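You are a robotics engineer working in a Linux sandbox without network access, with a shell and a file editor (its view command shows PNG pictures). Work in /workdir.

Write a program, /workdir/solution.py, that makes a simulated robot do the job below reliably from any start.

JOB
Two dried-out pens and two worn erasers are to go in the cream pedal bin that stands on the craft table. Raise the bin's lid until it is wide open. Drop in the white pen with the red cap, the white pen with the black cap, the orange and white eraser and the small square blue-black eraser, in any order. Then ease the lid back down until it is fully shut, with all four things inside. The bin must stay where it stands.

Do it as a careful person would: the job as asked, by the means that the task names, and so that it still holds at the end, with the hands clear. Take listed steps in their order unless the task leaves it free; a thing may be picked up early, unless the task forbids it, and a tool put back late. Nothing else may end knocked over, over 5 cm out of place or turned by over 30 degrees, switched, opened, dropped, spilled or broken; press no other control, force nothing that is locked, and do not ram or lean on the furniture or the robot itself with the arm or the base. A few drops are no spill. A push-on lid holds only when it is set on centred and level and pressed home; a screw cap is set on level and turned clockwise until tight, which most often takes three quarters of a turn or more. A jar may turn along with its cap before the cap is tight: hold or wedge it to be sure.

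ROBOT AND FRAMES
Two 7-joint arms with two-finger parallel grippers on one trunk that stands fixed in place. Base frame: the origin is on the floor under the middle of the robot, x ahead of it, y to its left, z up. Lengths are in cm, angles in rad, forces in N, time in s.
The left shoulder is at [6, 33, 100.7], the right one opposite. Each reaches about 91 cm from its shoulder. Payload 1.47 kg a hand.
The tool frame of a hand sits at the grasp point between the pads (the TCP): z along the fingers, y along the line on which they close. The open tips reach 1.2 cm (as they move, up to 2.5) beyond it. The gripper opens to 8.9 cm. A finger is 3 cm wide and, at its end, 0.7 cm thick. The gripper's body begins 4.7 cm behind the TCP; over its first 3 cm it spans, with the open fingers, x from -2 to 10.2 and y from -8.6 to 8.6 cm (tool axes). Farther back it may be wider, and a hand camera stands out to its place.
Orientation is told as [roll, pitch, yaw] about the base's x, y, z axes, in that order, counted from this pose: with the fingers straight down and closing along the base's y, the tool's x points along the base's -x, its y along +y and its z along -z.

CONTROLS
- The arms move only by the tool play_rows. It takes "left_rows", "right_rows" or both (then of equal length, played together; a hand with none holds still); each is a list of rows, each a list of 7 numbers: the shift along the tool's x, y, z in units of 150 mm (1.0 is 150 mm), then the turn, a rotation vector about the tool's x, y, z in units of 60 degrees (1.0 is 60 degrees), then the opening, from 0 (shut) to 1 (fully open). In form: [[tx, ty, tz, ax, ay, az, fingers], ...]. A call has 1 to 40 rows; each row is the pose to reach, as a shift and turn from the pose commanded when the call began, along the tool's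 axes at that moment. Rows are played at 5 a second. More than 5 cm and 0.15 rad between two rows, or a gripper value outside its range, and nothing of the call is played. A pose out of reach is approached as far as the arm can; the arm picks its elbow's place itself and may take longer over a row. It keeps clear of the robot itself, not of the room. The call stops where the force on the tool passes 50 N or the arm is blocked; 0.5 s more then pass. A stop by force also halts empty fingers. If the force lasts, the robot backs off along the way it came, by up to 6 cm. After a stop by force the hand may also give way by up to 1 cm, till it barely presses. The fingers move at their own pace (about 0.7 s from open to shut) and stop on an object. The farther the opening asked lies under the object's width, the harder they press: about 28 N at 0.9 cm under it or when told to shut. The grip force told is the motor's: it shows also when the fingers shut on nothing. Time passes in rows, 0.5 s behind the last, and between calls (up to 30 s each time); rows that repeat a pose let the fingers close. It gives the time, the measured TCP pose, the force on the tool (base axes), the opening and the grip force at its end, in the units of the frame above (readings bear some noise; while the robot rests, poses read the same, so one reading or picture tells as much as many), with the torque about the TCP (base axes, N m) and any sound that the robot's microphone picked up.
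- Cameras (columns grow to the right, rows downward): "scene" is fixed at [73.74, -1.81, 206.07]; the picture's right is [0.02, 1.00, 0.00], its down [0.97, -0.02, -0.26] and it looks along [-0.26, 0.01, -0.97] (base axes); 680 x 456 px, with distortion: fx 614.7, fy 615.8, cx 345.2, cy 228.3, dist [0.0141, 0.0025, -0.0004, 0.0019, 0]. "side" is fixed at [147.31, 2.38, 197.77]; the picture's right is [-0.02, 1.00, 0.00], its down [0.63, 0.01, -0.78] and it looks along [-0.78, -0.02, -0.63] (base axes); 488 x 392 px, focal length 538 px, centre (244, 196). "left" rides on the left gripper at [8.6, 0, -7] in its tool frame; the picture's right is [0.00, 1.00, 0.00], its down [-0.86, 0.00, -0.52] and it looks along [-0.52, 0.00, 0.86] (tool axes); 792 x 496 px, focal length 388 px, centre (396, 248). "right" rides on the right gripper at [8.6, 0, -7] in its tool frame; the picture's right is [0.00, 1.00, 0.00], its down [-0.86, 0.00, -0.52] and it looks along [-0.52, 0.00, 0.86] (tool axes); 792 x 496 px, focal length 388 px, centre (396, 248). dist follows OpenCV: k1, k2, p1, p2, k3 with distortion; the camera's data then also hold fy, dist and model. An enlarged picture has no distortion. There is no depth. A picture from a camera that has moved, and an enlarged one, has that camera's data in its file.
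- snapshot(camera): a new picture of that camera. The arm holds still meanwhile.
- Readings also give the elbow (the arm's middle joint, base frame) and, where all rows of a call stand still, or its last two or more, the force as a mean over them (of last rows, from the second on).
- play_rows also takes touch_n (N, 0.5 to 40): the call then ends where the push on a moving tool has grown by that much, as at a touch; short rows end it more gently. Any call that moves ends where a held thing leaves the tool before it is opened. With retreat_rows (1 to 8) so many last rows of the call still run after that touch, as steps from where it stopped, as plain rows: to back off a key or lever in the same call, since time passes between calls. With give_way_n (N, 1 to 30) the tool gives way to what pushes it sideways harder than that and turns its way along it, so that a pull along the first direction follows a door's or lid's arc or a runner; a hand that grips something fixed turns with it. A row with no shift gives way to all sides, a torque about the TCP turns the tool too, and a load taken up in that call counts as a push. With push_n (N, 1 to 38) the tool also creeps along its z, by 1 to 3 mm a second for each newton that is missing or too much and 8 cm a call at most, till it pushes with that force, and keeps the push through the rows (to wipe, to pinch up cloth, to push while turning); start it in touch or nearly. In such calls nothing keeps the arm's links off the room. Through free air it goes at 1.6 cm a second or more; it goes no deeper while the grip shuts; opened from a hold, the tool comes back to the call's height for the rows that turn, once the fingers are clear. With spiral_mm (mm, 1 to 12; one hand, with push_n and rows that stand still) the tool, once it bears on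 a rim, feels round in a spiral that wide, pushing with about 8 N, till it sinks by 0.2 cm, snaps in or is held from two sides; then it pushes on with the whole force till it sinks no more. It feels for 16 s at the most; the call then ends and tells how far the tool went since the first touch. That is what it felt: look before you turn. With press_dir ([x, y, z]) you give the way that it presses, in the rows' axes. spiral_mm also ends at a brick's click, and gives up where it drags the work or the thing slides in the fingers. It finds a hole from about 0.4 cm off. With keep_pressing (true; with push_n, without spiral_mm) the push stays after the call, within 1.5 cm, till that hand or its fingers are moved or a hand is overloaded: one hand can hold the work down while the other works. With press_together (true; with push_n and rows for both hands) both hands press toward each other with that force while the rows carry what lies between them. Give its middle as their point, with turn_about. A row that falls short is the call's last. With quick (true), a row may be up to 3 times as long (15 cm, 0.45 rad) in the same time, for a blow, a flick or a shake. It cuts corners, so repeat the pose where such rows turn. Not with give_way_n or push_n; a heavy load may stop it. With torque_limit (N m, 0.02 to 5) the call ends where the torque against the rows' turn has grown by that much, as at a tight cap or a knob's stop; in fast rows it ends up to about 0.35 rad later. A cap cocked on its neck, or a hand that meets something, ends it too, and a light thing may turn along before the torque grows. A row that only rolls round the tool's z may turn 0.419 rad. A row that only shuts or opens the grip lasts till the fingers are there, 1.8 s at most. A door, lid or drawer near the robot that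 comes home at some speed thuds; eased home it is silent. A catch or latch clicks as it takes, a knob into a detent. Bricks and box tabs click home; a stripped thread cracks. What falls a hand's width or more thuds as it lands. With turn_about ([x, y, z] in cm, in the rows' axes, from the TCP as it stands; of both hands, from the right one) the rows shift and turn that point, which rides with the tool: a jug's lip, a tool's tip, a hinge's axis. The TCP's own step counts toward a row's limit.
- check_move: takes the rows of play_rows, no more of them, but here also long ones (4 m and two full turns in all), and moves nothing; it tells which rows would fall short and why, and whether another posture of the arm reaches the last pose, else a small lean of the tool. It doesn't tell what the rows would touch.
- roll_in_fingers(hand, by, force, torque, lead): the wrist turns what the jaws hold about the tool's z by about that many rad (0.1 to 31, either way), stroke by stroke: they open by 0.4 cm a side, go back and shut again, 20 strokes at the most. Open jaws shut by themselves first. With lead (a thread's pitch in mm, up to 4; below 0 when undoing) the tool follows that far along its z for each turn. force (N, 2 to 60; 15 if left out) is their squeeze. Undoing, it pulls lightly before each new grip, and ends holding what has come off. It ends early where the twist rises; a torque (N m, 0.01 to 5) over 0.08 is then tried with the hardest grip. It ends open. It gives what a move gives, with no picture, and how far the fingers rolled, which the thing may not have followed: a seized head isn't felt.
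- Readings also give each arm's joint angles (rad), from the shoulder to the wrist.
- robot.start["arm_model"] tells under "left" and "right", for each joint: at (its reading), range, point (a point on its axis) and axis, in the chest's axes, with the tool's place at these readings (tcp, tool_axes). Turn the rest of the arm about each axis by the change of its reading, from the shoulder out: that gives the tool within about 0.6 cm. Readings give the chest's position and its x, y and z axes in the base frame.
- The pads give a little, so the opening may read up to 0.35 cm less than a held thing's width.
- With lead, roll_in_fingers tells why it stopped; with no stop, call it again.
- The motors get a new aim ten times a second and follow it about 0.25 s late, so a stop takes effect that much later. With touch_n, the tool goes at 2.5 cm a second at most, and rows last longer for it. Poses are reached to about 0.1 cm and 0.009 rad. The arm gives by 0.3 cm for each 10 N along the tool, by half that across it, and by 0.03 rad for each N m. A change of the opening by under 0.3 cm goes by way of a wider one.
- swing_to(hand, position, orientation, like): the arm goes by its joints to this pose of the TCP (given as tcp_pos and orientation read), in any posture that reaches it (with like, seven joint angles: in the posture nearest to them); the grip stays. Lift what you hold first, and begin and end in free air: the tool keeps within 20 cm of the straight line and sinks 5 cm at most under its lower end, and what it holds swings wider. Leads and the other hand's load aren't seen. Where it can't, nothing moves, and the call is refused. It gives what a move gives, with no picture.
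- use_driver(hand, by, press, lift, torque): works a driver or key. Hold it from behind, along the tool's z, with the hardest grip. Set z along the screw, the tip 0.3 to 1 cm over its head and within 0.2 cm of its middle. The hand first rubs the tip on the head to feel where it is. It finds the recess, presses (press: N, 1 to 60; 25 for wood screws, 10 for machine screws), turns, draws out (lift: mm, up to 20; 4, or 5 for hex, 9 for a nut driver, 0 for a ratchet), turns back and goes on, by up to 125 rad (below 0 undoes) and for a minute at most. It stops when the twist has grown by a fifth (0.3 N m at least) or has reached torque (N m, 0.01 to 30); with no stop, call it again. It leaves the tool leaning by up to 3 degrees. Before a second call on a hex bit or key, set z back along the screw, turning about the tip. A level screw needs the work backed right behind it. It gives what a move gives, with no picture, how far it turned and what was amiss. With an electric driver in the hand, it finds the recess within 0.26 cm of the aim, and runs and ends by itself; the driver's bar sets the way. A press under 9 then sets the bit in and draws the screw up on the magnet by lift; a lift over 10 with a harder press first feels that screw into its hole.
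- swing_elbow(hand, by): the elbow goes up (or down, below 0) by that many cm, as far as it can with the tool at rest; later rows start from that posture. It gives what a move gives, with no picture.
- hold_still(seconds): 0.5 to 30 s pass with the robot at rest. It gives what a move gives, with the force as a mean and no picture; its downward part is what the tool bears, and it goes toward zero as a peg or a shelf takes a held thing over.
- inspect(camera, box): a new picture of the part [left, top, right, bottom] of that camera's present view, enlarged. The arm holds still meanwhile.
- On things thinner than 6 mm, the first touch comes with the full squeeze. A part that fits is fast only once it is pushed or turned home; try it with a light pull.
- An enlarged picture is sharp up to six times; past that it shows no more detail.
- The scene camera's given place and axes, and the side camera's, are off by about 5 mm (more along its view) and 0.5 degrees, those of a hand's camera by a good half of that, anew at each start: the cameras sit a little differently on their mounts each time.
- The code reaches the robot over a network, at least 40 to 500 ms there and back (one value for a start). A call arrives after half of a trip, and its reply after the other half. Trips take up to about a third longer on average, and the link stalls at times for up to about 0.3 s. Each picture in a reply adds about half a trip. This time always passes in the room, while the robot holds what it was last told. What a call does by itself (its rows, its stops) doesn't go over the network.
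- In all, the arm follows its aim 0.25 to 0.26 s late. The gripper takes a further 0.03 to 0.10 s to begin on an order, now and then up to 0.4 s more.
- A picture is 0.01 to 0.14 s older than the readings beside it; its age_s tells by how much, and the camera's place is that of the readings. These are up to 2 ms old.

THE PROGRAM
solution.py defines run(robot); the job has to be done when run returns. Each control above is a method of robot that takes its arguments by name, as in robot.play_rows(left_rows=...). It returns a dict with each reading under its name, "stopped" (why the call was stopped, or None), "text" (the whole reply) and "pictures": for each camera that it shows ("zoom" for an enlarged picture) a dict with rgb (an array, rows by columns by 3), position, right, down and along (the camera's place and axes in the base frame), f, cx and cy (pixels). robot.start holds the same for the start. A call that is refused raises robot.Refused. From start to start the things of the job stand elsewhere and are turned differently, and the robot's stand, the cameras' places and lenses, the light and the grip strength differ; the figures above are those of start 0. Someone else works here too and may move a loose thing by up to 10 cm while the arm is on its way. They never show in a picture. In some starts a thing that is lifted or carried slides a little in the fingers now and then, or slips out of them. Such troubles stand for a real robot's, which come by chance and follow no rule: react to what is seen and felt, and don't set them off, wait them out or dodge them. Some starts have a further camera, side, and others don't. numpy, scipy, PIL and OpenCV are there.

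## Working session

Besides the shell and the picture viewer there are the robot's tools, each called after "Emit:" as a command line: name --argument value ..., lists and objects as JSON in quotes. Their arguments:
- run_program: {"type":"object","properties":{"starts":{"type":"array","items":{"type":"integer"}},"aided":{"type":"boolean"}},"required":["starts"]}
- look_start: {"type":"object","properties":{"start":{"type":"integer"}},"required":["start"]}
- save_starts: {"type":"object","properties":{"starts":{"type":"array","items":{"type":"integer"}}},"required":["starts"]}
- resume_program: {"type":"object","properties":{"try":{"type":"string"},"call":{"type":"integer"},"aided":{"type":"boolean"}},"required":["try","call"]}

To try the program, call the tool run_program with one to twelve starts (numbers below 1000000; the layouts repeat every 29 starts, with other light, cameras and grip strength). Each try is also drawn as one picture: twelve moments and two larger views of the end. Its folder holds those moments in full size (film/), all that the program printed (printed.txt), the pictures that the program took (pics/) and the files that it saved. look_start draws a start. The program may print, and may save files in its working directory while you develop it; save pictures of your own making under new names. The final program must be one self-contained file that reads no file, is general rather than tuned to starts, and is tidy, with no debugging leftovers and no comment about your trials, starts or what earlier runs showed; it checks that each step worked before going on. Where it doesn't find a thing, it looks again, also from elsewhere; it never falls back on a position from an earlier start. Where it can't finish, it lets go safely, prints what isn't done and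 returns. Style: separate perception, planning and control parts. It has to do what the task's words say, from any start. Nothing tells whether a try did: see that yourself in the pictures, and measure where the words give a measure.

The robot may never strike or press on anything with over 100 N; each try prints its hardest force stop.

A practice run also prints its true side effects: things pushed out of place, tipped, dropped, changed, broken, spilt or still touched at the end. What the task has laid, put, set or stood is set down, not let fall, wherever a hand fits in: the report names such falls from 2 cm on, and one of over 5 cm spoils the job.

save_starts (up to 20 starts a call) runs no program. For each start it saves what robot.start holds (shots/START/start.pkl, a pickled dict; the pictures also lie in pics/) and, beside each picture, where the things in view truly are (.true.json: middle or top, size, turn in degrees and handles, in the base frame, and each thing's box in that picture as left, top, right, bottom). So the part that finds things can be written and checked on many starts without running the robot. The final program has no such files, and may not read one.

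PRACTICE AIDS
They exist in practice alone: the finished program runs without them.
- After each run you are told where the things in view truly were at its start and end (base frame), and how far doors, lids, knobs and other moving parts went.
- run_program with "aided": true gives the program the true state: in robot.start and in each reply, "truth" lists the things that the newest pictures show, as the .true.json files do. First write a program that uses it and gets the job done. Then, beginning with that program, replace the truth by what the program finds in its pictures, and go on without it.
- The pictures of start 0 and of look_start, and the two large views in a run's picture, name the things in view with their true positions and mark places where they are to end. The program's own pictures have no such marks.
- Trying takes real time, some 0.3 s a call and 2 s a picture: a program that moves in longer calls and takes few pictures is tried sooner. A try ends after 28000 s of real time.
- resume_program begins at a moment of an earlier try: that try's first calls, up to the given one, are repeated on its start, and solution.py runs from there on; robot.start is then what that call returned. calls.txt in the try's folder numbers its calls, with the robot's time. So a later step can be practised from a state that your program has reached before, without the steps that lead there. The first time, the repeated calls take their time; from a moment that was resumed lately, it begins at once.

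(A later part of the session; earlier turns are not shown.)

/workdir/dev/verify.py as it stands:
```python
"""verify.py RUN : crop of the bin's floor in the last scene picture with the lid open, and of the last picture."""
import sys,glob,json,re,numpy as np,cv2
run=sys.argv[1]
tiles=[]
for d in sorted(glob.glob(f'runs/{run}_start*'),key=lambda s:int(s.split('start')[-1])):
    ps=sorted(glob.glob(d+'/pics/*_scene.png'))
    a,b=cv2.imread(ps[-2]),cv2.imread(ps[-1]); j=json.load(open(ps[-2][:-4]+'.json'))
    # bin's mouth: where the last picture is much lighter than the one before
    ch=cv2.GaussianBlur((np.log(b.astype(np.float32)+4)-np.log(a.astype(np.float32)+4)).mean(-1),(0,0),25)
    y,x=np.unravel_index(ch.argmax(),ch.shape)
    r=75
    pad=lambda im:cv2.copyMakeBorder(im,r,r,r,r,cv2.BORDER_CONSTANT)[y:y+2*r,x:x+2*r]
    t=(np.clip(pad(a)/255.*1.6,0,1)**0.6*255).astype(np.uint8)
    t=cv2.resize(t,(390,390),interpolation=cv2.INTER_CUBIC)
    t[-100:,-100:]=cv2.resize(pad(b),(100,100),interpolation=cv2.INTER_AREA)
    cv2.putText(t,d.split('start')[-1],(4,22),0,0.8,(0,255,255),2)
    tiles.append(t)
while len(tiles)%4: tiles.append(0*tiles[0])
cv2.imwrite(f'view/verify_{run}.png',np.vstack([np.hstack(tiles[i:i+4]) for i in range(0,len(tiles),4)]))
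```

View /workdir/view/verify_064.png

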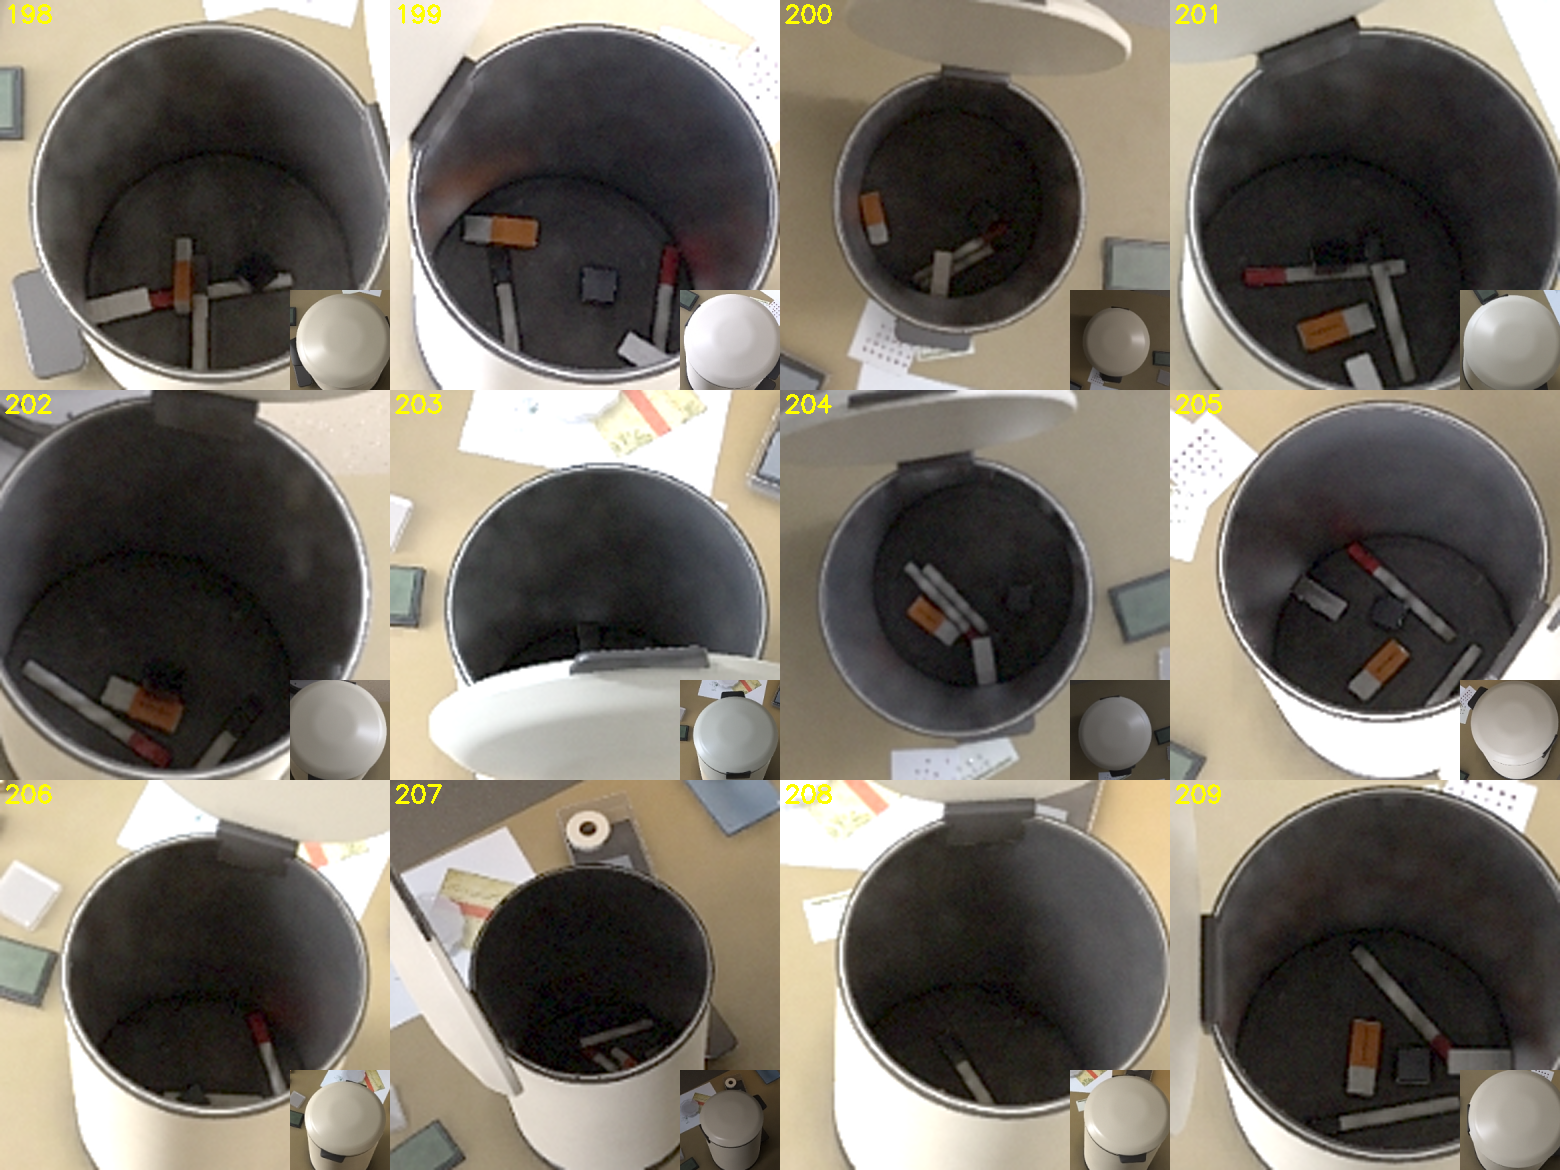

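```bash
cd /workdir; cat runs/064_start205/log.txt; grep -n "" runs/064_start205/calls.txt | sed -n '118,145p' | tr '\n' ';'
```

```text
L(66,1) L(66,1) BIN 57.57 1.34 yaw 357.4 (+90: 87.4) n=6 
ARC left c0.7 0>94 t=95 seen 92 AFAR 
red ca t=109 (46.0 26.7 90 s1.00) 0.3/s0.99 0.3/s0.94 l c4.6 q0[0,0,0,0,0] w1.10 R0.8^117 g <thud> 
black  t=189 (47.1 -24.1 89 s1.00) 0.2/s0.99 0.2/s0.98 r c3.5 q0[0,0,0,0,0] w1.12 R0.8^119 g <thud> 
orange t=253 (59.3 32.8 166 s0.96) 0.2/s1.00 0.2/s1.00 l c4.5 q0[0,0,0,0,0] w2.20 R0.9^118 g <thud> 
blue-b t=300 (54.6 -32.2 27 s0.87) 0.2/s0.93 0.2/s0.93 r c3.6 q0[0,0,0,0,0] w2.85 R0.9^121 
  NOTARR t=344 right the held thing left th [  3.3 -16.   -6.5] [-0.4, 0.8, 2.6] w0.00 <thud> NOTRAVEL right NOTIN [ 62. -17.  76.] AFAR 
blue-b t=351 (54.8 -22.2 76 s0.86) 0.5/s0.77 
  NOTARR t=397 right None [-0.2 -0.2 -0.5] [-0.1, 0.2, -0.4] w5.02 r c4.0 q1[0,0,0,0,0] NOGRIP 
blue-b t=399 (55.2 -22.2 71 s0.77) 0.2/s0.81 0.2/s0.82 r c3.6 q1[0,0,0,0,0] w2.81 R0.9^117 g <thud> 
ARC right c0.5 94>0 t=528 seen 0 
cpu 142 t 542
118:118 333.5 s play_rows;119:119 336.7 s play_rows;120:120 338.5 s play_rows;121:121 341.7 s play_rows;122:122 344.4 s play_rows;123:123 350.9 s play_rows;124:124 351.2 s snapshot;125:125 351.7 s snapshot;126:126 382.9 s play_rows;127:127 384.2 s swing_elbow;128:128 386.6 s play_rows;129:129 387.8 s swing_elbow;130:130 390.1 s play_rows;131:131 391.7 s play_rows;132:132 392.1 s snapshot;133:133 396.9 s play_rows;134:134 399.1 s play_rows;135:135 426.3 s play_rows;136:136 433.0 s play_rows;137:137 434.4 s swing_elbow;138:138 436.5 s play_rows;139:139 437.7 s swing_elbow;140:140 437.9 s snapshot;141:141 442.8 s play_rows;142:142 443.1 s snapshot;143:143 445.6 s play_rows;144:144 448.9 s play_rows;145:145 450.7 s play_rows;
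```

Emit:
run_program --starts '[210,211,212,213,214,215,216,217,218,219,220,221]'

```text
start 210: the program ran to its end; ended at 412 s after 148 calls; force stops 0; side effects: none; picture: runs/065_start210/film.png
truly, at the start (base frame, cm): pedal bin lid middle [56.5, -1.4, 112.3], turned to -0.0 degrees (shut 0.0, open 94.0); eraser middle [48.1, 24.5, 76.6], turned -116.0 degrees; pedal bin middle [56.4, -1.4, 93.2], turned 87.0 degrees; navy eraser block middle [53.9, -36.1, 76.6], turned 130.0 degrees; black fine liner middle [37.1, -24.7, 76.6], turned 0.0 degrees; red fine liner middle [36.0, 26.4, 76.6], turned 0.0 degrees
truly, at the end (base frame, cm): pedal bin lid middle [56.5, -1.4, 112.3], turned to -0.0 degrees (shut 0.0, open 94.0); eraser middle [57.5, -2.8, 79.8], turned -94.0 degrees; pedal bin middle [56.4, -1.4, 93.2], turned 87.0 degrees; navy eraser block middle [52.6, -2.4, 79.0], turned 164.0 degrees; black fine liner middle [55.4, 0.6, 79.0], turned -120.0 degrees; red fine liner middle [57.1, -7.6, 79.0], turned 124.0 degrees
truly, parts that move: pedal bin lid turns from 0 (shut) to 94 (open) degrees: -0 at the start, -0 to 94 on the way, -0 at the end; pedal turns from 0 (shut) to 6 (open) degrees: -0 at the start, -0 to -0 on the way, -0 at the end; stamping platform lid turns from 0 (shut) to 115 (open) degrees: -0.2 at the start, -0.2 to -0.2 on the way, -0.2 at the end; heat tool switch slides from 0 (shut) to 8 (open) mm: 0 at the start, 0 to 0 on the way, 0 at the end; stamp cleaner pump slides from 0 (shut) to 6 (open) mm: -0 at the start, -0 to -0 on the way, -0 at the end; seal press lever turns from 24 (shut) to 0 (open) degrees: 24 at the start, 24 to 24 on the way, 24 at the end; tag punch lever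 turns from 24 (shut) to 0 (open) degrees: 24 at the start, 24 to 24 on the way, 24 at the end
Done: all four things are in the bin and its lid is shut.

start 211: the program ran to its end; ended at 467 s after 166 calls; force stops 0; side effects: none; picture: runs/065_start211/film.png
truly, at the start (base frame, cm): pedal bin lid middle [56.9, -6.1, 112.3], turned to -0.0 degrees (shut 0.0, open 94.0); eraser middle [43.8, 36.0, 76.6], turned 78.0 degrees; pedal bin middle [56.8, -6.1, 93.2], turned 103.0 degrees; navy eraser block middle [60.3, -41.4, 76.6], turned 173.0 degrees; black fine liner middle [42.1, -29.7, 76.6], turned 0.0 degrees; red fine liner middle [41.0, 21.4, 76.6], turned 0.0 degrees
truly, at the end (base frame, cm): pedal bin lid middle [56.9, -6.1, 112.3], turned to -0.0 degrees (shut 0.0, open 94.0); eraser middle [63.5, -7.5, 79.0], turned -150.0 degrees; pedal bin middle [56.8, -6.1, 93.2], turned 103.0 degrees; navy eraser block middle [60.1, -5.7, 79.0], turned -161.0 degrees; black fine liner middle [51.7, -3.2, 79.0], turned 0.0 degrees; red fine liner middle [54.0, -2.3, 79.0], turned -11.0 degrees
truly, parts that move: pedal bin lid turns from 0 (shut) to 94 (open) degrees: -0 at the start, -0 to 94 on the way, -0 at the end; pedal turns from 0 (shut) to 6 (open) degrees: -0 at the start, -0 to -0 on the way, -0 at the end; heat tool switch slides from 0 (shut) to 8 (open) mm: 0 at the start, 0 to 0 on the way, 0 at the end; stamp cleaner pump slides from 0 (shut) to 6 (open) mm: -0 at the start, -0 to -0 on the way, -0 at the end; stamping platform lid turns from 0 (shut) to 115 (open) degrees: -0.2 at the start, -0.2 to -0.2 on the way, -0.2 at the end; seal press lever turns from 24 (shut) to 0 (open) degrees: 24 at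 the start, 24 to 24 on the way, 24 at the end; tag punch lever turns from 24 (shut) to 0 (open) degrees: 24 at the start, 24 to 24 on the way, 24 at the end
Done: all four things are in the bin and its lid is shut.

start 212: the program ran to its end; ended at 408 s after 138 calls; force stops 0; side effects: none; picture: runs/065_start212/film.png
truly, at the start (base frame, cm): pedal bin lid middle [51.8, -11.7, 112.3], turned to -0.0 degrees (shut 0.0, open 94.0); eraser middle [37.4, 33.4, 76.6], turned 83.0 degrees; pedal bin middle [51.8, -11.6, 93.2], turned -1.0 degrees; navy eraser block middle [38.5, -32.4, 76.6], turned 81.0 degrees; black fine liner middle [32.1, -24.7, 76.6], turned 0.0 degrees; red fine liner middle [31.0, 26.4, 76.6], turned 0.0 degrees
truly, at the end (base frame, cm): pedal bin lid middle [51.8, -11.7, 112.3], turned to -0.0 degrees (shut 0.0, open 94.0); eraser middle [51.7, -16.5, 79.0], turned 155.0 degrees; pedal bin middle [51.8, -11.6, 93.2], turned -1.0 degrees; navy eraser block middle [52.1, -12.0, 79.0], turned 117.0 degrees; black fine liner middle [59.4, -7.1, 79.0], turned 33.0 degrees; red fine liner middle [44.4, -15.1, 79.0], turned -163.0 degrees
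truly, parts that move: pedal bin lid turns from 0 (shut) to 94 (open) degrees: -0 at the start, -0 to 94 on the way, -0 at the end; pedal turns from 0 (shut) to 6 (open) degrees: -0 at the start, -0 to -0 on the way, -0 at the end; stamp cleaner pump slides from 0 (shut) to 6 (open) mm: -0 at the start, -0 to -0 on the way, -0 at the end; heat tool switch slides from 0 (shut) to 8 (open) mm: 0 at the start, 0 to 0 on the way, 0 at the end; stamping platform lid turns from 0 (shut) to 115 (open) degrees: -0.2 at the start, -0.2 to -0.2 on the way, -0.2 at the end
Done: all four things are in the bin and its lid is shut.

start 213: the program ran to its end; ended at 597 s after 217 calls; force stops 0; side effects: none; picture: runs/065_start213/film.png
truly, at the start (base frame, cm): pedal bin lid middle [49.8, -10.3, 112.3], turned to -0.0 degrees (shut 0.0, open 94.0); eraser middle [43.4, 10.4, 76.6], turned -7.0 degrees; pedal bin middle [49.8, -10.4, 93.2], turned -165.0 degrees; navy eraser block middle [28.5, -36.4, 76.6], turned -156.0 degrees; black fine liner middle [32.1, -24.7, 76.6], turned 0.0 degrees; red fine liner middle [31.0, 26.4, 76.6], turned 0.0 degrees
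truly, at the end (base frame, cm): pedal bin lid middle [49.8, -10.3, 112.3], turned to -0.0 degrees (shut 0.0, open 94.0); pedal bin middle [49.8, -10.4, 93.2], turned -165.0 degrees; navy eraser block middle [47.5, -13.3, 79.0], turned -124.0 degrees
truly, parts that move: pedal bin lid turns from 0 (shut) to 94 (open) degrees: -0 at the start, -0 to 94 on the way, -0 at the end; pedal turns from 0 (shut) to 6 (open) degrees: -0 at the start, -0 to -0 on the way, -0 at the end; stamp cleaner pump slides from 0 (shut) to 6 (open) mm: -0 at the start, -0 to -0 on the way, -0 at the end; heat tool switch slides from 0 (shut) to 8 (open) mm: 0 at the start, 0 to 0 on the way, 0 at the end; stamping platform lid turns from 0 (shut) to 115 (open) degrees: -0.2 at the start, -0.2 to -0.2 on the way, -0.2 at the end; embossing machine crank turns from 0 (shut) to 360 (open) degrees: 0 at the start, 0 to 0 on the way, 0 at the end
The pen with the red cap has slipped out of the fingers.
Done: all four things are in the bin and its lid is shut.

start 214: the program ran to its end; ended at 413 s after 128 calls; force stops 0; side effects: none; picture: runs/065_start214/film.png
truly, at the start (base frame, cm): pedal bin lid middle [55.8, -14.5, 112.3], turned to -0.0 degrees (shut 0.0, open 94.0); eraser middle [46.2, 7.7, 76.6], turned 75.0 degrees; pedal bin middle [55.8, -14.4, 93.2], turned 9.0 degrees; navy eraser block middle [46.5, -45.1, 76.6], turned -165.0 degrees; black fine liner middle [37.1, -29.7, 76.6], turned 0.0 degrees; red fine liner middle [36.0, 21.4, 76.6], turned 0.0 degrees
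truly, at the end (base frame, cm): pedal bin lid middle [55.8, -14.5, 112.3], turned to -0.0 degrees (shut 0.0, open 94.0); eraser middle [53.8, -6.4, 79.5], turned 138.0 degrees; pedal bin middle [55.8, -14.4, 93.2], turned 9.0 degrees; navy eraser block middle [55.9, -15.3, 79.0], turned 171.0 degrees; black fine liner middle [62.4, -18.3, 79.0], turned 143.0 degrees; red fine liner middle [62.4, -20.2, 79.0], turned 142.0 degrees
truly, parts that move: pedal bin lid turns from 0 (shut) to 94 (open) degrees: -0 at the start, -0 to 94 on the way, -0 at the end; pedal turns from 0 (shut) to 6 (open) degrees: -0 at the start, -0 to -0 on the way, -0 at the end; stamp cleaner pump slides from 0 (shut) to 6 (open) mm: -0 at the start, -0 to -0 on the way, -0 at the end; heat tool switch slides from 0 (shut) to 8 (open) mm: 0 at the start, 0 to 0 on the way, 0 at the end; stamping platform lid turns from 0 (shut) to 115 (open) degrees: -0.2 at the start, -0.2 to -0.2 on the way, -0.2 at the end; seal press lever turns from 24 (shut) to 0 (open) degrees: 24 at the start, 24 to 24 on the way, 24 at the end
Done: all four things are in the bin and its lid is shut.

start 215: the program ran to its end; ended at 369 s after 122 calls; force stops 0; side effects: none; picture: runs/065_start215/film.png
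truly, at the start (base frame, cm): pedal bin lid middle [54.4, -2.1, 112.3], turned to -0.0 degrees (shut 0.0, open 94.0); eraser middle [46.6, 25.5, 76.6], turned -134.0 degrees; pedal bin middle [54.4, -2.0, 93.2], turned -12.0 degrees; navy eraser block middle [43.1, -38.1, 76.6], turned 33.0 degrees; black fine liner middle [37.1, -29.7, 76.6], turned 0.0 degrees; red fine liner middle [36.0, 21.4, 76.6], turned 0.0 degrees
truly, at the end (base frame, cm): pedal bin lid middle [54.4, -2.1, 112.3], turned to -0.0 degrees (shut 0.0, open 94.0); eraser middle [61.9, -8.4, 79.7], turned -129.0 degrees; pedal bin middle [54.4, -2.0, 93.2], turned -12.0 degrees; navy eraser block middle [54.5, -2.1, 79.0], turned 171.0 degrees; black fine liner middle [62.0, -5.7, 79.0], turned -28.0 degrees; red fine liner middle [48.4, 1.5, 79.0], turned -24.0 degrees
truly, parts that move: pedal bin lid turns from 0 (shut) to 94 (open) degrees: -0 at the start, -0 to 94 on the way, -0 at the end; pedal turns from 0 (shut) to 6 (open) degrees: -0 at the start, -0 to -0 on the way, -0 at the end; heat tool switch slides from 0 (shut) to 8 (open) mm: 0 at the start, 0 to 0 on the way, 0 at the end; stamp cleaner pump slides from 0 (shut) to 6 (open) mm: -0 at the start, -0 to -0 on the way, -0 at the end; stamping platform lid turns from 0 (shut) to 115 (open) degrees: -0.2 at the start, -0.2 to -0.2 on the way, -0.2 at the end
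Done: all four things are in the bin and its lid is shut.

start 216: the program ran to its end; ended at 451 s after 163 calls; force stops 0; side effects: none; picture: runs/065_start216/film.png
truly, at the start (base frame, cm): pedal bin lid middle [49.8, -0.9, 112.3], turned to -0.0 degrees (shut 0.0, open 94.0); eraser middle [43.7, 31.2, 76.6], turned -63.0 degrees; pedal bin middle [49.8, -1.0, 93.2], turned -173.0 degrees; navy eraser block middle [35.5, -36.4, 76.6], turned 89.0 degrees; black fine liner middle [32.1, -24.7, 76.6], turned 0.0 degrees; red fine liner middle [31.0, 26.4, 76.6], turned 0.0 degrees
truly, at the end (base frame, cm): pedal bin lid middle [49.8, -0.9, 112.3], turned to -0.0 degrees (shut 0.0, open 94.0); eraser middle [50.3, -3.3, 79.6], turned -118.0 degrees; pedal bin middle [49.8, -1.0, 93.2], turned -173.0 degrees; navy eraser block middle [51.1, -2.1, 81.1], turned -16.0 degrees
truly, parts that move: pedal bin lid turns from 0 (shut) to 94 (open) degrees: -0 at the start, -0 to 94 on the way, -0 at the end; pedal turns from 0 (shut) to 6 (open) degrees: -0 at the start, -0 to -0 on the way, -0 at the end; stamping platform lid turns from 0 (shut) to 115 (open) degrees: -0.2 at the start, -0.2 to -0.2 on the way, -0.2 at the end; heat tool switch slides from 0 (shut) to 8 (open) mm: 0 at the start, 0 to 0 on the way, 0 at the end; stamp cleaner pump slides from 0 (shut) to 6 (open) mm: -0 at the start, -0 to -0 on the way, -0 at the end
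Done: all four things are in the bin and its lid is shut.

start 217: the program ran to its end; ended at 466 s after 157 calls; force stops 0; side effects: none; picture: runs/065_start217/film.png
truly, at the start (base frame, cm): pedal bin lid middle [59.2, -6.4, 112.3], turned to -0.0 degrees (shut 0.0, open 94.0); eraser middle [40.4, 21.8, 76.6], turned 9.0 degrees; pedal bin middle [59.1, -6.4, 93.2], turned 95.0 degrees; navy eraser block middle [60.2, -31.8, 76.6], turned 90.0 degrees; black fine liner middle [42.1, -19.7, 76.6], turned 0.0 degrees; red fine liner middle [41.0, 31.4, 76.6], turned 0.0 degrees
truly, at the end (base frame, cm): pedal bin lid middle [59.2, -6.4, 112.3], turned to -0.0 degrees (shut 0.0, open 94.0); eraser middle [58.8, -7.4, 79.0], turned 32.0 degrees; pedal bin middle [59.1, -6.4, 93.2], turned 95.0 degrees; navy eraser block middle [59.9, -0.2, 79.0], turned 150.0 degrees; black fine liner middle [57.3, 1.5, 79.0], turned 113.0 degrees; red fine liner middle [63.2, -9.1, 79.0], turned 135.0 degrees
truly, parts that move: pedal bin lid turns from 0 (shut) to 94 (open) degrees: -0 at the start, -0 to 94 on the way, -0 at the end; pedal turns from 0 (shut) to 6 (open) degrees: -0 at the start, -0 to -0 on the way, -0 at the end; stamping platform lid turns from 0 (shut) to 115 (open) degrees: -0.2 at the start, -0.2 to -0.2 on the way, -0.2 at the end; heat tool switch slides from 0 (shut) to 8 (open) mm: 0 at the start, 0 to 0 on the way, 0 at the end; stamp cleaner pump slides from 0 (shut) to 6 (open) mm: -0 at the start, -0 to -0 on the way, -0 at the end; seal press lever turns from 24 (shut) to 0 (open) degrees: 24 at the start, 24 to 24 on the way, 24 at the end; tag punch lever turns from 24 (shut) to 0 (open) degrees: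 24 at the start, 24 to 24 on the way, 24 at the end
Done: all four things are in the bin and its lid is shut.

start 218: the program ran to its end; ended at 528 s after 166 calls; force stops 0; side effects: none; picture: runs/065_start218/film.png
truly, at the start (base frame, cm): pedal bin lid middle [58.8, 2.4, 112.3], turned to -0.0 degrees (shut 0.0, open 94.0); eraser middle [40.7, 22.2, 76.6], turned -1.0 degrees; pedal bin middle [58.7, 2.4, 93.2], turned 83.0 degrees; navy eraser block middle [51.0, -23.7, 76.6], turned 94.0 degrees; black fine liner middle [42.1, -19.7, 76.6], turned 0.0 degrees; red fine liner middle [41.0, 31.4, 76.6], turned 0.0 degrees
truly, at the end (base frame, cm): pedal bin lid middle [58.8, 2.4, 112.3], turned to -0.0 degrees (shut 0.0, open 94.0); eraser middle [61.4, -1.0, 79.7], turned 169.0 degrees; pedal bin middle [58.7, 2.4, 93.2], turned 83.0 degrees; navy eraser block middle [59.8, 4.4, 79.8], turned -102.0 degrees
truly, parts that move: pedal bin lid turns from 0 (shut) to 94 (open) degrees: -0 at the start, -0 to 94 on the way, -0 at the end; pedal turns from 0 (shut) to 6 (open) degrees: -0 at the start, -0 to -0 on the way, -0 at the end; stamping platform lid turns from 0 (shut) to 115 (open) degrees: -0.2 at the start, -0.2 to -0.2 on the way, -0.2 at the end; heat tool switch slides from 0 (shut) to 8 (open) mm: 0 at the start, 0 to 0 on the way, 0 at the end; stamp cleaner pump slides from 0 (shut) to 6 (open) mm: -0 at the start, -0 to -0 on the way, -0 at the end
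The orange and white eraser has slipped out of the fingers.
Done: all four things are in the bin and its lid is shut.

start 219: the program ran to its end; ended at 441 s after 158 calls; force stops 0; side effects: none; picture: runs/065_start219/film.png
truly, at the start (base frame, cm): pedal bin lid middle [64.9, -5.0, 112.3], turned to -0.0 degrees (shut 0.0, open 94.0); eraser middle [46.6, 8.8, 76.6], turned 153.0 degrees; pedal bin middle [65.0, -5.0, 93.2], turned -90.0 degrees; navy eraser block middle [45.0, -13.6, 76.6], turned -72.0 degrees; black fine liner middle [47.1, -24.7, 76.6], turned 0.0 degrees; red fine liner middle [46.0, 26.4, 76.6], turned 0.0 degrees
truly, at the end (base frame, cm): pedal bin lid middle [64.9, -5.0, 112.3], turned to -0.0 degrees (shut 0.0, open 94.0); eraser middle [69.1, 1.2, 79.0], turned 169.0 degrees; pedal bin middle [65.0, -5.0, 93.2], turned -90.0 degrees; navy eraser block middle [64.5, -4.3, 79.0], turned 168.0 degrees; black fine liner middle [65.5, -10.3, 79.0], turned 111.0 degrees; red fine liner middle [66.2, -12.5, 79.0], turned -72.0 degrees
truly, parts that move: pedal bin lid turns from 0 (shut) to 94 (open) degrees: -0 at the start, -0 to 94 on the way, -0 at the end; pedal turns from 0 (shut) to 6 (open) degrees: -0 at the start, -0 to -0 on the way, -0 at the end; heat tool switch slides from 0 (shut) to 8 (open) mm: 0 at the start, 0 to 0 on the way, 0 at the end; stamp cleaner pump slides from 0 (shut) to 6 (open) mm: -0 at the start, -0 to -0 on the way, -0 at the end
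Done: all four things are in the bin and its lid is shut.

start 220: the program ran to its end; ended at 402 s after 155 calls; force stops 0; side effects: none; picture: runs/065_start220/film.png
truly, at the start (base frame, cm): pedal bin lid middle [59.9, -30.0, 112.3], turned to -0.0 degrees (shut 0.0, open 94.0); eraser middle [63.5, -13.4, 76.6], turned 17.0 degrees; pedal bin middle [60.0, -30.0, 93.2], turned -90.0 degrees; navy eraser block middle [47.1, -51.5, 76.6], turned 123.0 degrees; black fine liner middle [42.1, -49.7, 76.6], turned 0.0 degrees; red fine liner middle [41.0, 1.4, 76.6], turned 0.0 degrees; pedal middle [45.0, -30.0, 79.9], turned to -0.0 degrees (shut 0.0, open 6.0)
truly, at the end (base frame, cm): pedal bin lid middle [59.9, -30.0, 112.3], turned to -0.0 degrees (shut 0.0, open 94.0); eraser middle [57.3, -29.7, 79.0], turned -136.0 degrees; pedal bin middle [60.0, -30.0, 93.2], turned -90.0 degrees; navy eraser block middle [58.9, -31.0, 79.7], turned 134.0 degrees; black fine liner middle [53.7, -26.3, 79.0], turned -35.0 degrees; red fine liner middle [67.4, -35.0, 79.0], turned -31.0 degrees
truly, parts that move: pedal bin lid turns from 0 (shut) to 94 (open) degrees: -0 at the start, -0 to 94 on the way, -0 at the end; pedal turns from 0 (shut) to 6 (open) degrees: -0 at the start, -0 to -0 on the way, -0 at the end
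The pen with the red cap has slipped out of the fingers.
Done: all four things are in the bin and its lid is shut.

start 221: the program ran to its end; ended at 430 s after 154 calls; force stops 0; side effects: none; picture: runs/065_start221/film.png
truly, at the start (base frame, cm): pedal bin lid middle [48.4, -0.9, 112.3], turned to -0.0 degrees (shut 0.0, open 94.0); eraser middle [47.6, 40.0, 76.6], turned -116.0 degrees; pedal bin middle [48.4, -0.8, 93.2], turned -8.0 degrees; navy eraser block middle [41.8, -42.5, 76.6], turned 84.0 degrees; black fine liner middle [37.1, -24.7, 76.6], turned 0.0 degrees; red fine liner middle [36.0, 26.4, 76.6], turned 0.0 degrees
truly, at the end (base frame, cm): pedal bin lid middle [48.4, -0.9, 112.3], turned to -0.0 degrees (shut 0.0, open 94.0); eraser middle [46.9, 0.7, 79.0], turned 52.0 degrees; pedal bin middle [48.4, -0.8, 93.2], turned -8.0 degrees; navy eraser block middle [48.7, -0.5, 79.6], turned 142.0 degrees
truly, parts that move: pedal bin lid turns from 0 (shut) to 94 (open) degrees: -0 at the start, -0 to 94 on the way, -0 at the end; pedal turns from 0 (shut) to 6 (open) degrees: -0 at the start, -0 to -0 on the way, -0 at the end; stamping platform lid turns from 0 (shut) to 115 (open) degrees: -0.2 at the start, -0.2 to -0.2 on the way, -0.2 at the end; heat tool switch slides from 0 (shut) to 8 (open) mm: 0 at the start, 0 to 0 on the way, 0 at the end; stamp cleaner pump slides from 0 (shut) to 6 (open) mm: -0 at the start, -0 to -0 on the way, -0 at the end; embossing machine crank turns from 0 (shut) to 360 (open) degrees: 0 at the start, 0 to 0 on the way, 0 at the end
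Done: all four things are in the bin and its lid is shut.
```

```bash
cd /workdir; grep -H "NOTARR\|NOGRIP\|NOTIN\|NOPLAN\|NOTRAVEL\|LIDWAY\|ANEW\|BEND\|REPLAN\|None\|GAINED\|notgained" runs/065_*/log.txt | sed 's/runs.065_start//; s/.log.txt//' | cut -c1-260; grep -h "BIN" runs/065_*/log.txt | sed 's/.*n=//' | tr '\n' ' '; echo; cat runs/065_start213/log.txt; python dev/verify.py 065
```

```text
213:  NOTARR t=147 right the held thing left th [ 5.3 20.7 -7.7] [-1.1, -0.3, 3.8] w0.01 <thud> NOTRAVEL right NOTIN [55. 11. 76.] AFAR L(55,11) L(60,8) L(39,8) L(71,-10) L(29,-10) L(45,46) L(72,46) 
213:  NOTARR t=359 right None [-0.1 -0.2 -0.9] [0.6, -0.2, -0.3] w0.01 0.4/s1.00 0.4/s1.00 r c5.3 q1[1,-2,0,0,0] w6.39 R0.4^118 g <thud> 
213:blue-b t=403 (28.4 -35.6 24 s0.87) 0.7/s0.90 0.7/s0.86 r c5.4 q1[0,5,0,0,0] NOGRIP AFAR 
216:orange t=230 (44.1 31.5 -57 s0.99) 0.5/s1.00 0.4/s1.00 l c3.8 q0[0,3,0,0,0] NOGRIP AFAR 
218:  NOTARR t=324 left the held thing left th [-0.   0.1 -5.9] [0.4, 0.6, 0.2] w0.00 NOTIN [41. 22. 76.] AFAR 
219:L(57,-5) L(57,-5) BIN 65.13 -4.85 yaw 180.7 (+90: -89.3) n=6 LIDWAY LIDWAY LIDWAY seen 0 AFAR L(57,-5) L(56,-5) BIN 65.03 -4.78 yaw 180.9 (+90: -89.1) n=11 ANEW 
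220:  NOTARR t=104 right the held thing left th [  1.1  23.3 -10.7] [-0.8, -0.7, 0.7] w0.00 <thud> NOTRAVEL right NOTIN [60. -7. 76.] AFAR 
221:blue-b t=287 (41.8 -42.5 -6 s0.69) 0.3/s0.91 0.3/s0.91 r c2.2 q1[0,0,0,0,0] NOGRIP AFAR 
6  6  6  6  6  6  6  6  6  11 ANEW  6  6  
L(48,-2) L(48,-2) BIN 49.79 -10.49 yaw 105.0 (+90: -165.0) n=6 
ARC right c0.7 0>94 t=85 seen 94 AFAR 
red ca t=108 (31.1 26.8 90 s1.00) 0.2/s1.00 0.2/s1.00 r c2.9 q0[0,0,0,0,0] w1.12 R0.7^119 
  NOTARR t=147 right the held thing left th [ 5.3 20.7 -7.7] [-1.1, -0.3, 3.8] w0.01 <thud> NOTRAVEL right NOTIN [55. 11. 76.] AFAR L(55,11) L(60,8) L(39,8) L(71,-10) L(29,-10) L(45,46) L(72,46) 
red ca t=232 (84.5 34.0 0 s0.80) 0.4/s0.71 0.5/s0.83 l c4.2 q0[0,4,0,0,0] w1.13 R0.6^118 g <thud> 
black  t=283 (32.2 -24.3 89 s1.00) 0.2/s0.99 0.3/s0.83 l c3.7 q0[0,0,0,0,0] w1.14 R1.4^120 g <thud> 
orange t=348 (43.7 10.7 -2 s0.86) 
  NOTARR t=359 right None [-0.1 -0.2 -0.9] [0.6, -0.2, -0.3] w0.01 0.4/s1.00 0.4/s1.00 r c5.3 q1[1,-2,0,0,0] w6.39 R0.4^118 g <thud> 
blue-b t=403 (28.4 -35.6 24 s0.87) 0.7/s0.90 0.7/s0.86 r c5.4 q1[0,5,0,0,0] NOGRIP AFAR 
blue-b t=451 (33.3 -32.0 30 s0.91) 0.8/s0.84 0.7/s0.92 l c4.2 q1[0,3,0,0,0] w2.81 R1.6^120 g <thud> 
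ARC right c0.6 94>0 t=580 seen 0 
cpu 93 t 596
```

View /workdir/view/verify_065.png

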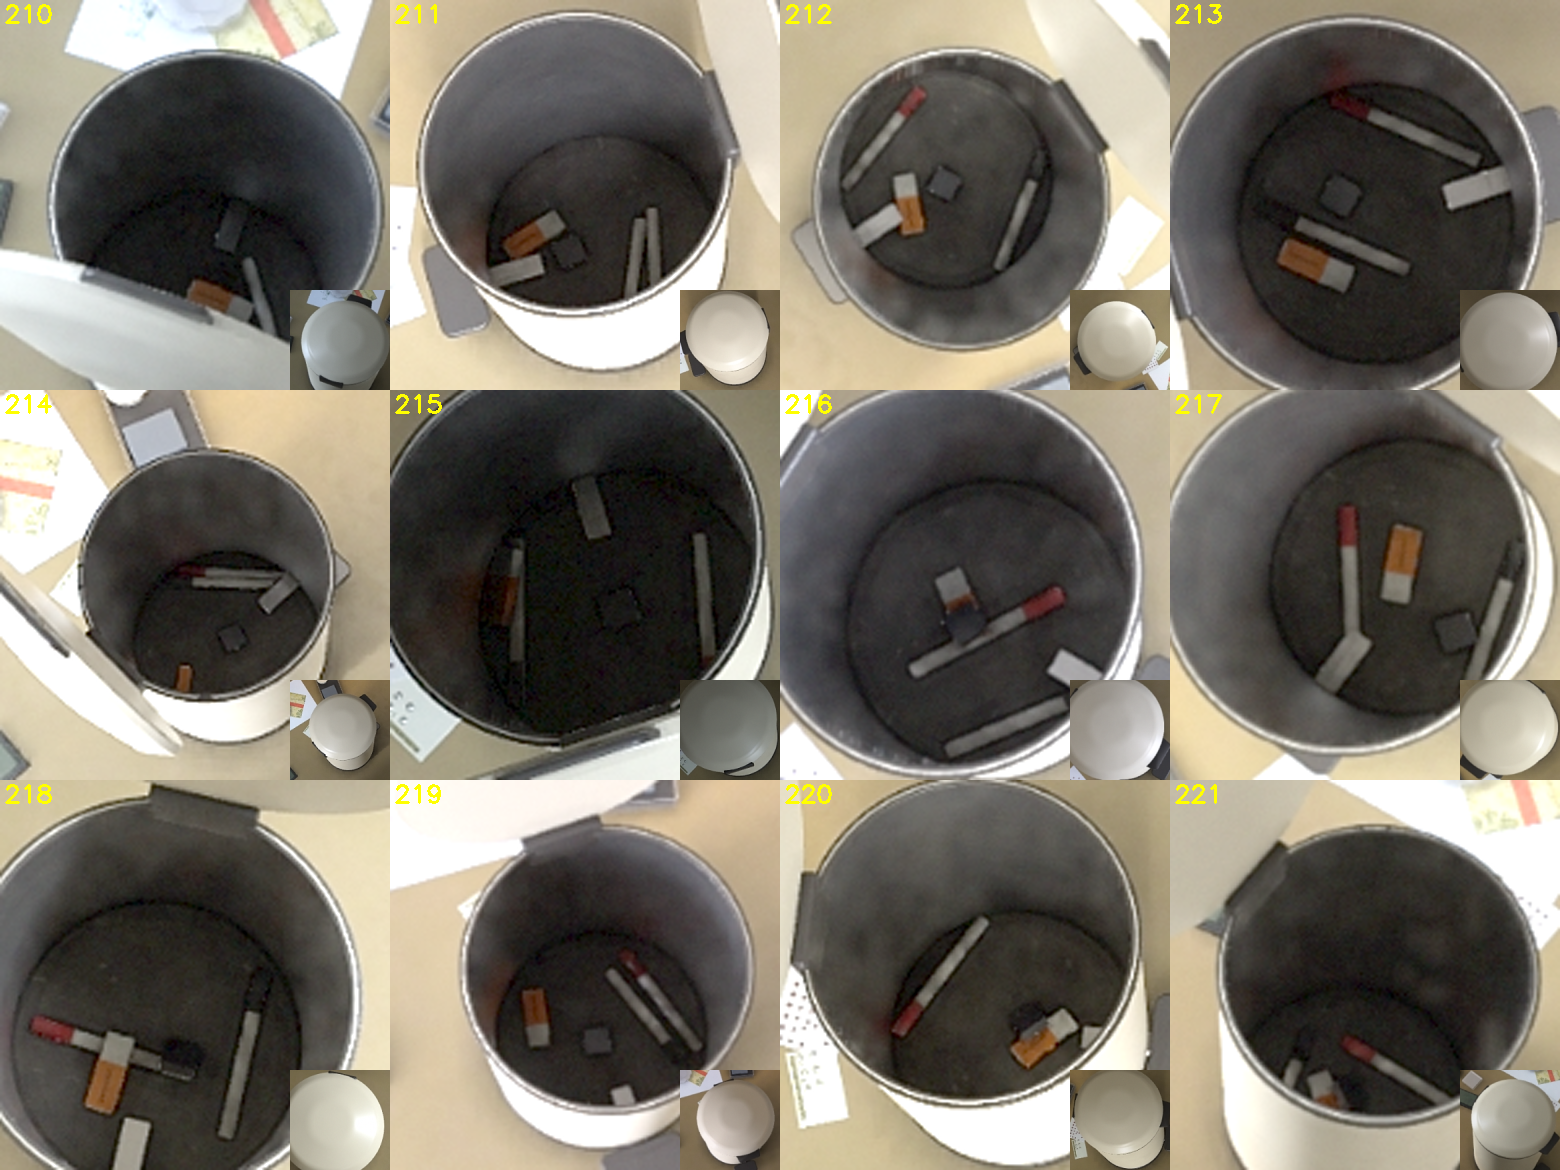

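```bash
cd /workdir; cat runs/065_start219/log.txt; grep -l LIDWAY runs/*/log.txt; grep -n "class LidPlan" -B12 -A95 src/*.py | sed 's/^src.[a-z_0-9]*.py[-:]//'; sed -n 1,60p runs/065_start219/calls.txt | tr '\n' ';'
```

```text
L(57,-5) L(57,-5) BIN 65.13 -4.85 yaw 180.7 (+90: -89.3) n=6 LIDWAY LIDWAY LIDWAY seen 0 AFAR L(57,-5) L(56,-5) BIN 65.03 -4.78 yaw 180.9 (+90: -89.1) n=11 ANEW 
ARC right c7.5 0>94 t=115 seen 94 AFAR 
red ca t=133 (46.1 26.5 90 s1.00) 0.3/s1.00 0.3/s1.00 r c3.1 q0[0,2,0,0,0] w1.12 R1.1^120 g <thud> 
black  t=193 (47.3 -24.0 89 s1.00) 0.1/s1.00 0.1/s0.84 r c3.4 q0[0,0,0,0,0] w1.11 R1.0^118 g <thud> 
orange t=252 (46.9 9.4 147 s0.97) 0.6/s1.00 0.7/s1.00 r c2.7 q0[0,0,0,0,0] w2.20 R0.8^119 g <thud> 
blue-b t=307 (44.9 -13.4 17 s0.87) 0.3/s0.91 0.2/s0.89 r c4.7 q0[0,0,0,0,0] w2.79 R1.1^118 g <thud> 
ARC right c7.2 94>0 t=428 seen 0 
cpu 56 t 440
runs/065_start219/log.txt
282-                                           TAB_RISE + FORK_BITE / 2 * np.tan(slant)])
283-    ahead = lead + FINGER_THICKNESS * np.sin(np.abs(slant))[:, None]
284-    inner_edge = ((tips + ahead * level - FINGER_HALF_WIDTH * outward)[:, None]
285-                  - np.linspace(0, 8, 17)[:, None] * level[:, None])
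286-    clear = np.sqrt((BIN_RADIUS + FORK_LID_GAP) ** 2 - inner_edge[..., 1] ** 2)
287-    tips[:, 0] += (clear - inner_edge[..., 0]).max(1) + BIN_RADIUS + 0.2 * back
288-    lid = bin_.lid_axes(angle)
289-    positions = bin_.hinge + (tips - (tip_reach(opening)[:, None] + back) * z) @ lid.T
290-    return positions, lid @ np.stack([outward, np.cross(z, outward), z], -1)
291-
292-
293-@dataclass(frozen=True)
294:class LidPlan:
295-    cost: float
296-    hand: str
297-    shut_shape: np.ndarray
298-    open_shape: np.ndarray
299-    posture: np.ndarray   # beside the tab, before the fingers go round it
300-
301-    def shape(self, angle):
302-        return self.shut_shape + np.clip(angle / LID_OPEN, 0, 1) * (self.open_shape - self.shut_shape)
303-
304-    def pose(self, bin_, angle, back=0.0):
305-        positions, axes = fork_poses(bin_, self.shape(angle), angle, back)
306-        return positions[0], axes[0]
307-
308-    def opening(self, angle, play=FORK_PLAY):
309-        return float(fork_opening(self.shape(angle)[1], play))
310-
311-
312-def rate_lid_ways(space, now, raising, at_top, shut_shapes, open_shapes):
313-    """Follows each way down the arc. Gives its cost and the posture that it begins in."""
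314-    arm, hand = space.arm, hand_spheres(3.0, fingers=False)
315-    q, alive = at_top.copy(), np.arange(len(at_top))
316-    cost, worst = np.zeros(len(q)), np.full((len(q), 3), np.inf)
317-    for passed, (angle, back) in enumerate(LID_STATIONS):
318-        shapes = shut_shapes[alive] + angle / LID_OPEN * (open_shapes[alive] - shut_shapes[alive])
319-        here, good = track(arm, q[alive], *fork_poses(space.bin, shapes, angle, back))
320-        gap = replace(space, bin=replace(space.bin, lid=angle), hand=hand).clearance(here)
321-        q[alive] = here
322-        worst[alive] = np.minimum(worst[alive], np.column_stack([gap, arm.range_left(here), arm.agility(here)]))
323-        good &= (worst[alive, 0] > 0.4) & (worst[alive, 2] > 0.025)
324-        cost[alive[~good]] = NO_WAY + 3 * (len(LID_STATIONS) - passed)
325-        alive = alive[good]
326-        if not len(alive):
327-            break
328-    first = q if raising else at_top
329-    cost += (0.3 * posture_cost(arm, first, now) + 5 * shut_shapes[:, 1] ** 2 + 4 * open_shapes[:, 1] ** 2
330-             + np.abs(open_shapes - shut_shapes).sum(1) + np.maximum(0, [1.3, 0.4, 0.07] - worst) @ [4, 10, 60])
331-    return cost, first
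332-
333-
334-def plan_lid(space, now, raising, rng):
335-    """Ways for this arm to guide the lid through its whole arc, the best first.
336-
337-    Random ways are rated, and the best ones are varied and rated again for a few rounds."""
338-    arm, plans = space.arm, []
339-
340-    def random_shapes(side):
341-        return usable_shapes(rng.normal([1.55, 0.0], [0.45, 0.4], (len(side), 2))
342-                             * np.column_stack([side, np.ones(len(side))]), side)
343-
344-    shapes = random_shapes(np.repeat([-1, 1], 200))
345-    q, index = postures_for(arm, now, *fork_poses(space.bin, shapes, *LID_STATIONS[0]), rng, tries=5)
346-    if not len(q):
347-        return []
348-    draws = rng.integers(len(q), size=1200)
349-    q, open_shapes = q[draws], shapes[index[draws]]
350-    shut_shapes = random_shapes(np.sign(open_shapes[:, 0]))
351-    for _ in range(7):
352-        cost, first = rate_lid_ways(space, now, raising, q, shut_shapes, open_shapes)
353-        order = np.argsort(cost)[:40]
354-        plans += [LidPlan(cost[i], arm.hand, shut_shapes[i], open_shapes[i], first[i])
355-                  for i in order if cost[i] < NO_WAY]
356-        if cost.min() < 1.5:
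357-            break
358-        parents = np.repeat(order, 8)
359-        spread = np.tile(np.linspace(0, 1, 8), len(order))[:, None]
360-        side = np.sign(open_shapes[parents, 0])
361-        shut_shapes = usable_shapes(shut_shapes[parents] + 0.25 * spread * rng.normal(size=(len(side), 2)), side)
362-        open_shapes = usable_shapes(open_shapes[parents] + 0.12 * spread * rng.normal(size=(len(side), 2)), side)
363-        q, _ = arm.solve(q[parents] + 0.35 * spread * rng.normal(size=(len(side), 7)),
364-                         *fork_poses(space.bin, open_shapes, *LID_STATIONS[0]), steps=15, margin=RANGE_MARGIN + 0.1)
365-    return sorted(plans, key=lambda plan: plan.cost)
366-
367-
368-def lid_way_is_clear(space, q, plan, raising):
369-    """Whether the arm can follow the plan from the posture that it has really come to."""
370-    arm, hand = space.arm, hand_spheres(3.0, fingers=False)
371-    for angle, back in LID_STATIONS[::-1] if raising else LID_STATIONS:
372-        q, reached = arm.solve(q, *plan.pose(space.bin, angle, back), steps=6)
373-        gap = replace(space, bin=replace(space.bin, lid=angle), hand=hand).clearance(q)
374-        if not (reached & (gap > 0.0) & (arm.range_left(q) > 0.04)).all():
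375-            return False
376-    return True
1 4.2 s play_rows;2 5.4 s swing_elbow;3 10.3 s play_rows;4 11.7 s swing_to;5 12.0 s snapshot;6 16.9 s play_rows;7 18.3 s swing_elbow;8 19.8 s play_rows;9 24.4 s play_rows;10 25.9 s swing_to;11 26.2 s snapshot;12 31.2 s play_rows;13 35.7 s play_rows;14 37.4 s swing_elbow;15 39.5 s play_rows;16 40.7 s swing_elbow;17 41.9 s play_rows;18 43.4 s play_rows;19 44.7 s play_rows;20 46.1 s play_rows;21 51.7 s play_rows;22 53.0 s swing_elbow;23 53.3 s snapshot;24 53.9 s snapshot;25 54.3 s snapshot;26 60.8 s play_rows;27 62.4 s swing_to;28 62.7 s snapshot;29 66.4 s play_rows;30 67.5 s swing_to;31 67.8 s snapshot;32 73.1 s play_rows;33 78.8 s play_rows;34 80.1 s swing_elbow;35 82.0 s play_rows;36 83.3 s swing_elbow;37 87.3 s play_rows;38 88.7 s play_rows;39 90.6 s play_rows;40 93.4 s play_rows;41 97.3 s play_rows;42 101.6 s play_rows;43 106.5 s play_rows;44 110.7 s play_rows;45 113.4 s play_rows;46 115.3 s play_rows;47 116.7 s play_rows;48 120.4 s play_rows;49 124.9 s play_rows;50 126.3 s swing_elbow;51 128.7 s play_rows;52 130.0 s swing_elbow;53 132.1 s play_rows;54 133.4 s swing_elbow;55 133.7 s snapshot;56 134.2 s snapshot;57 134.7 s snapshot;58 138.6 s snapshot;59 149.2 s play_rows;60 155.1 s play_rows;
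```

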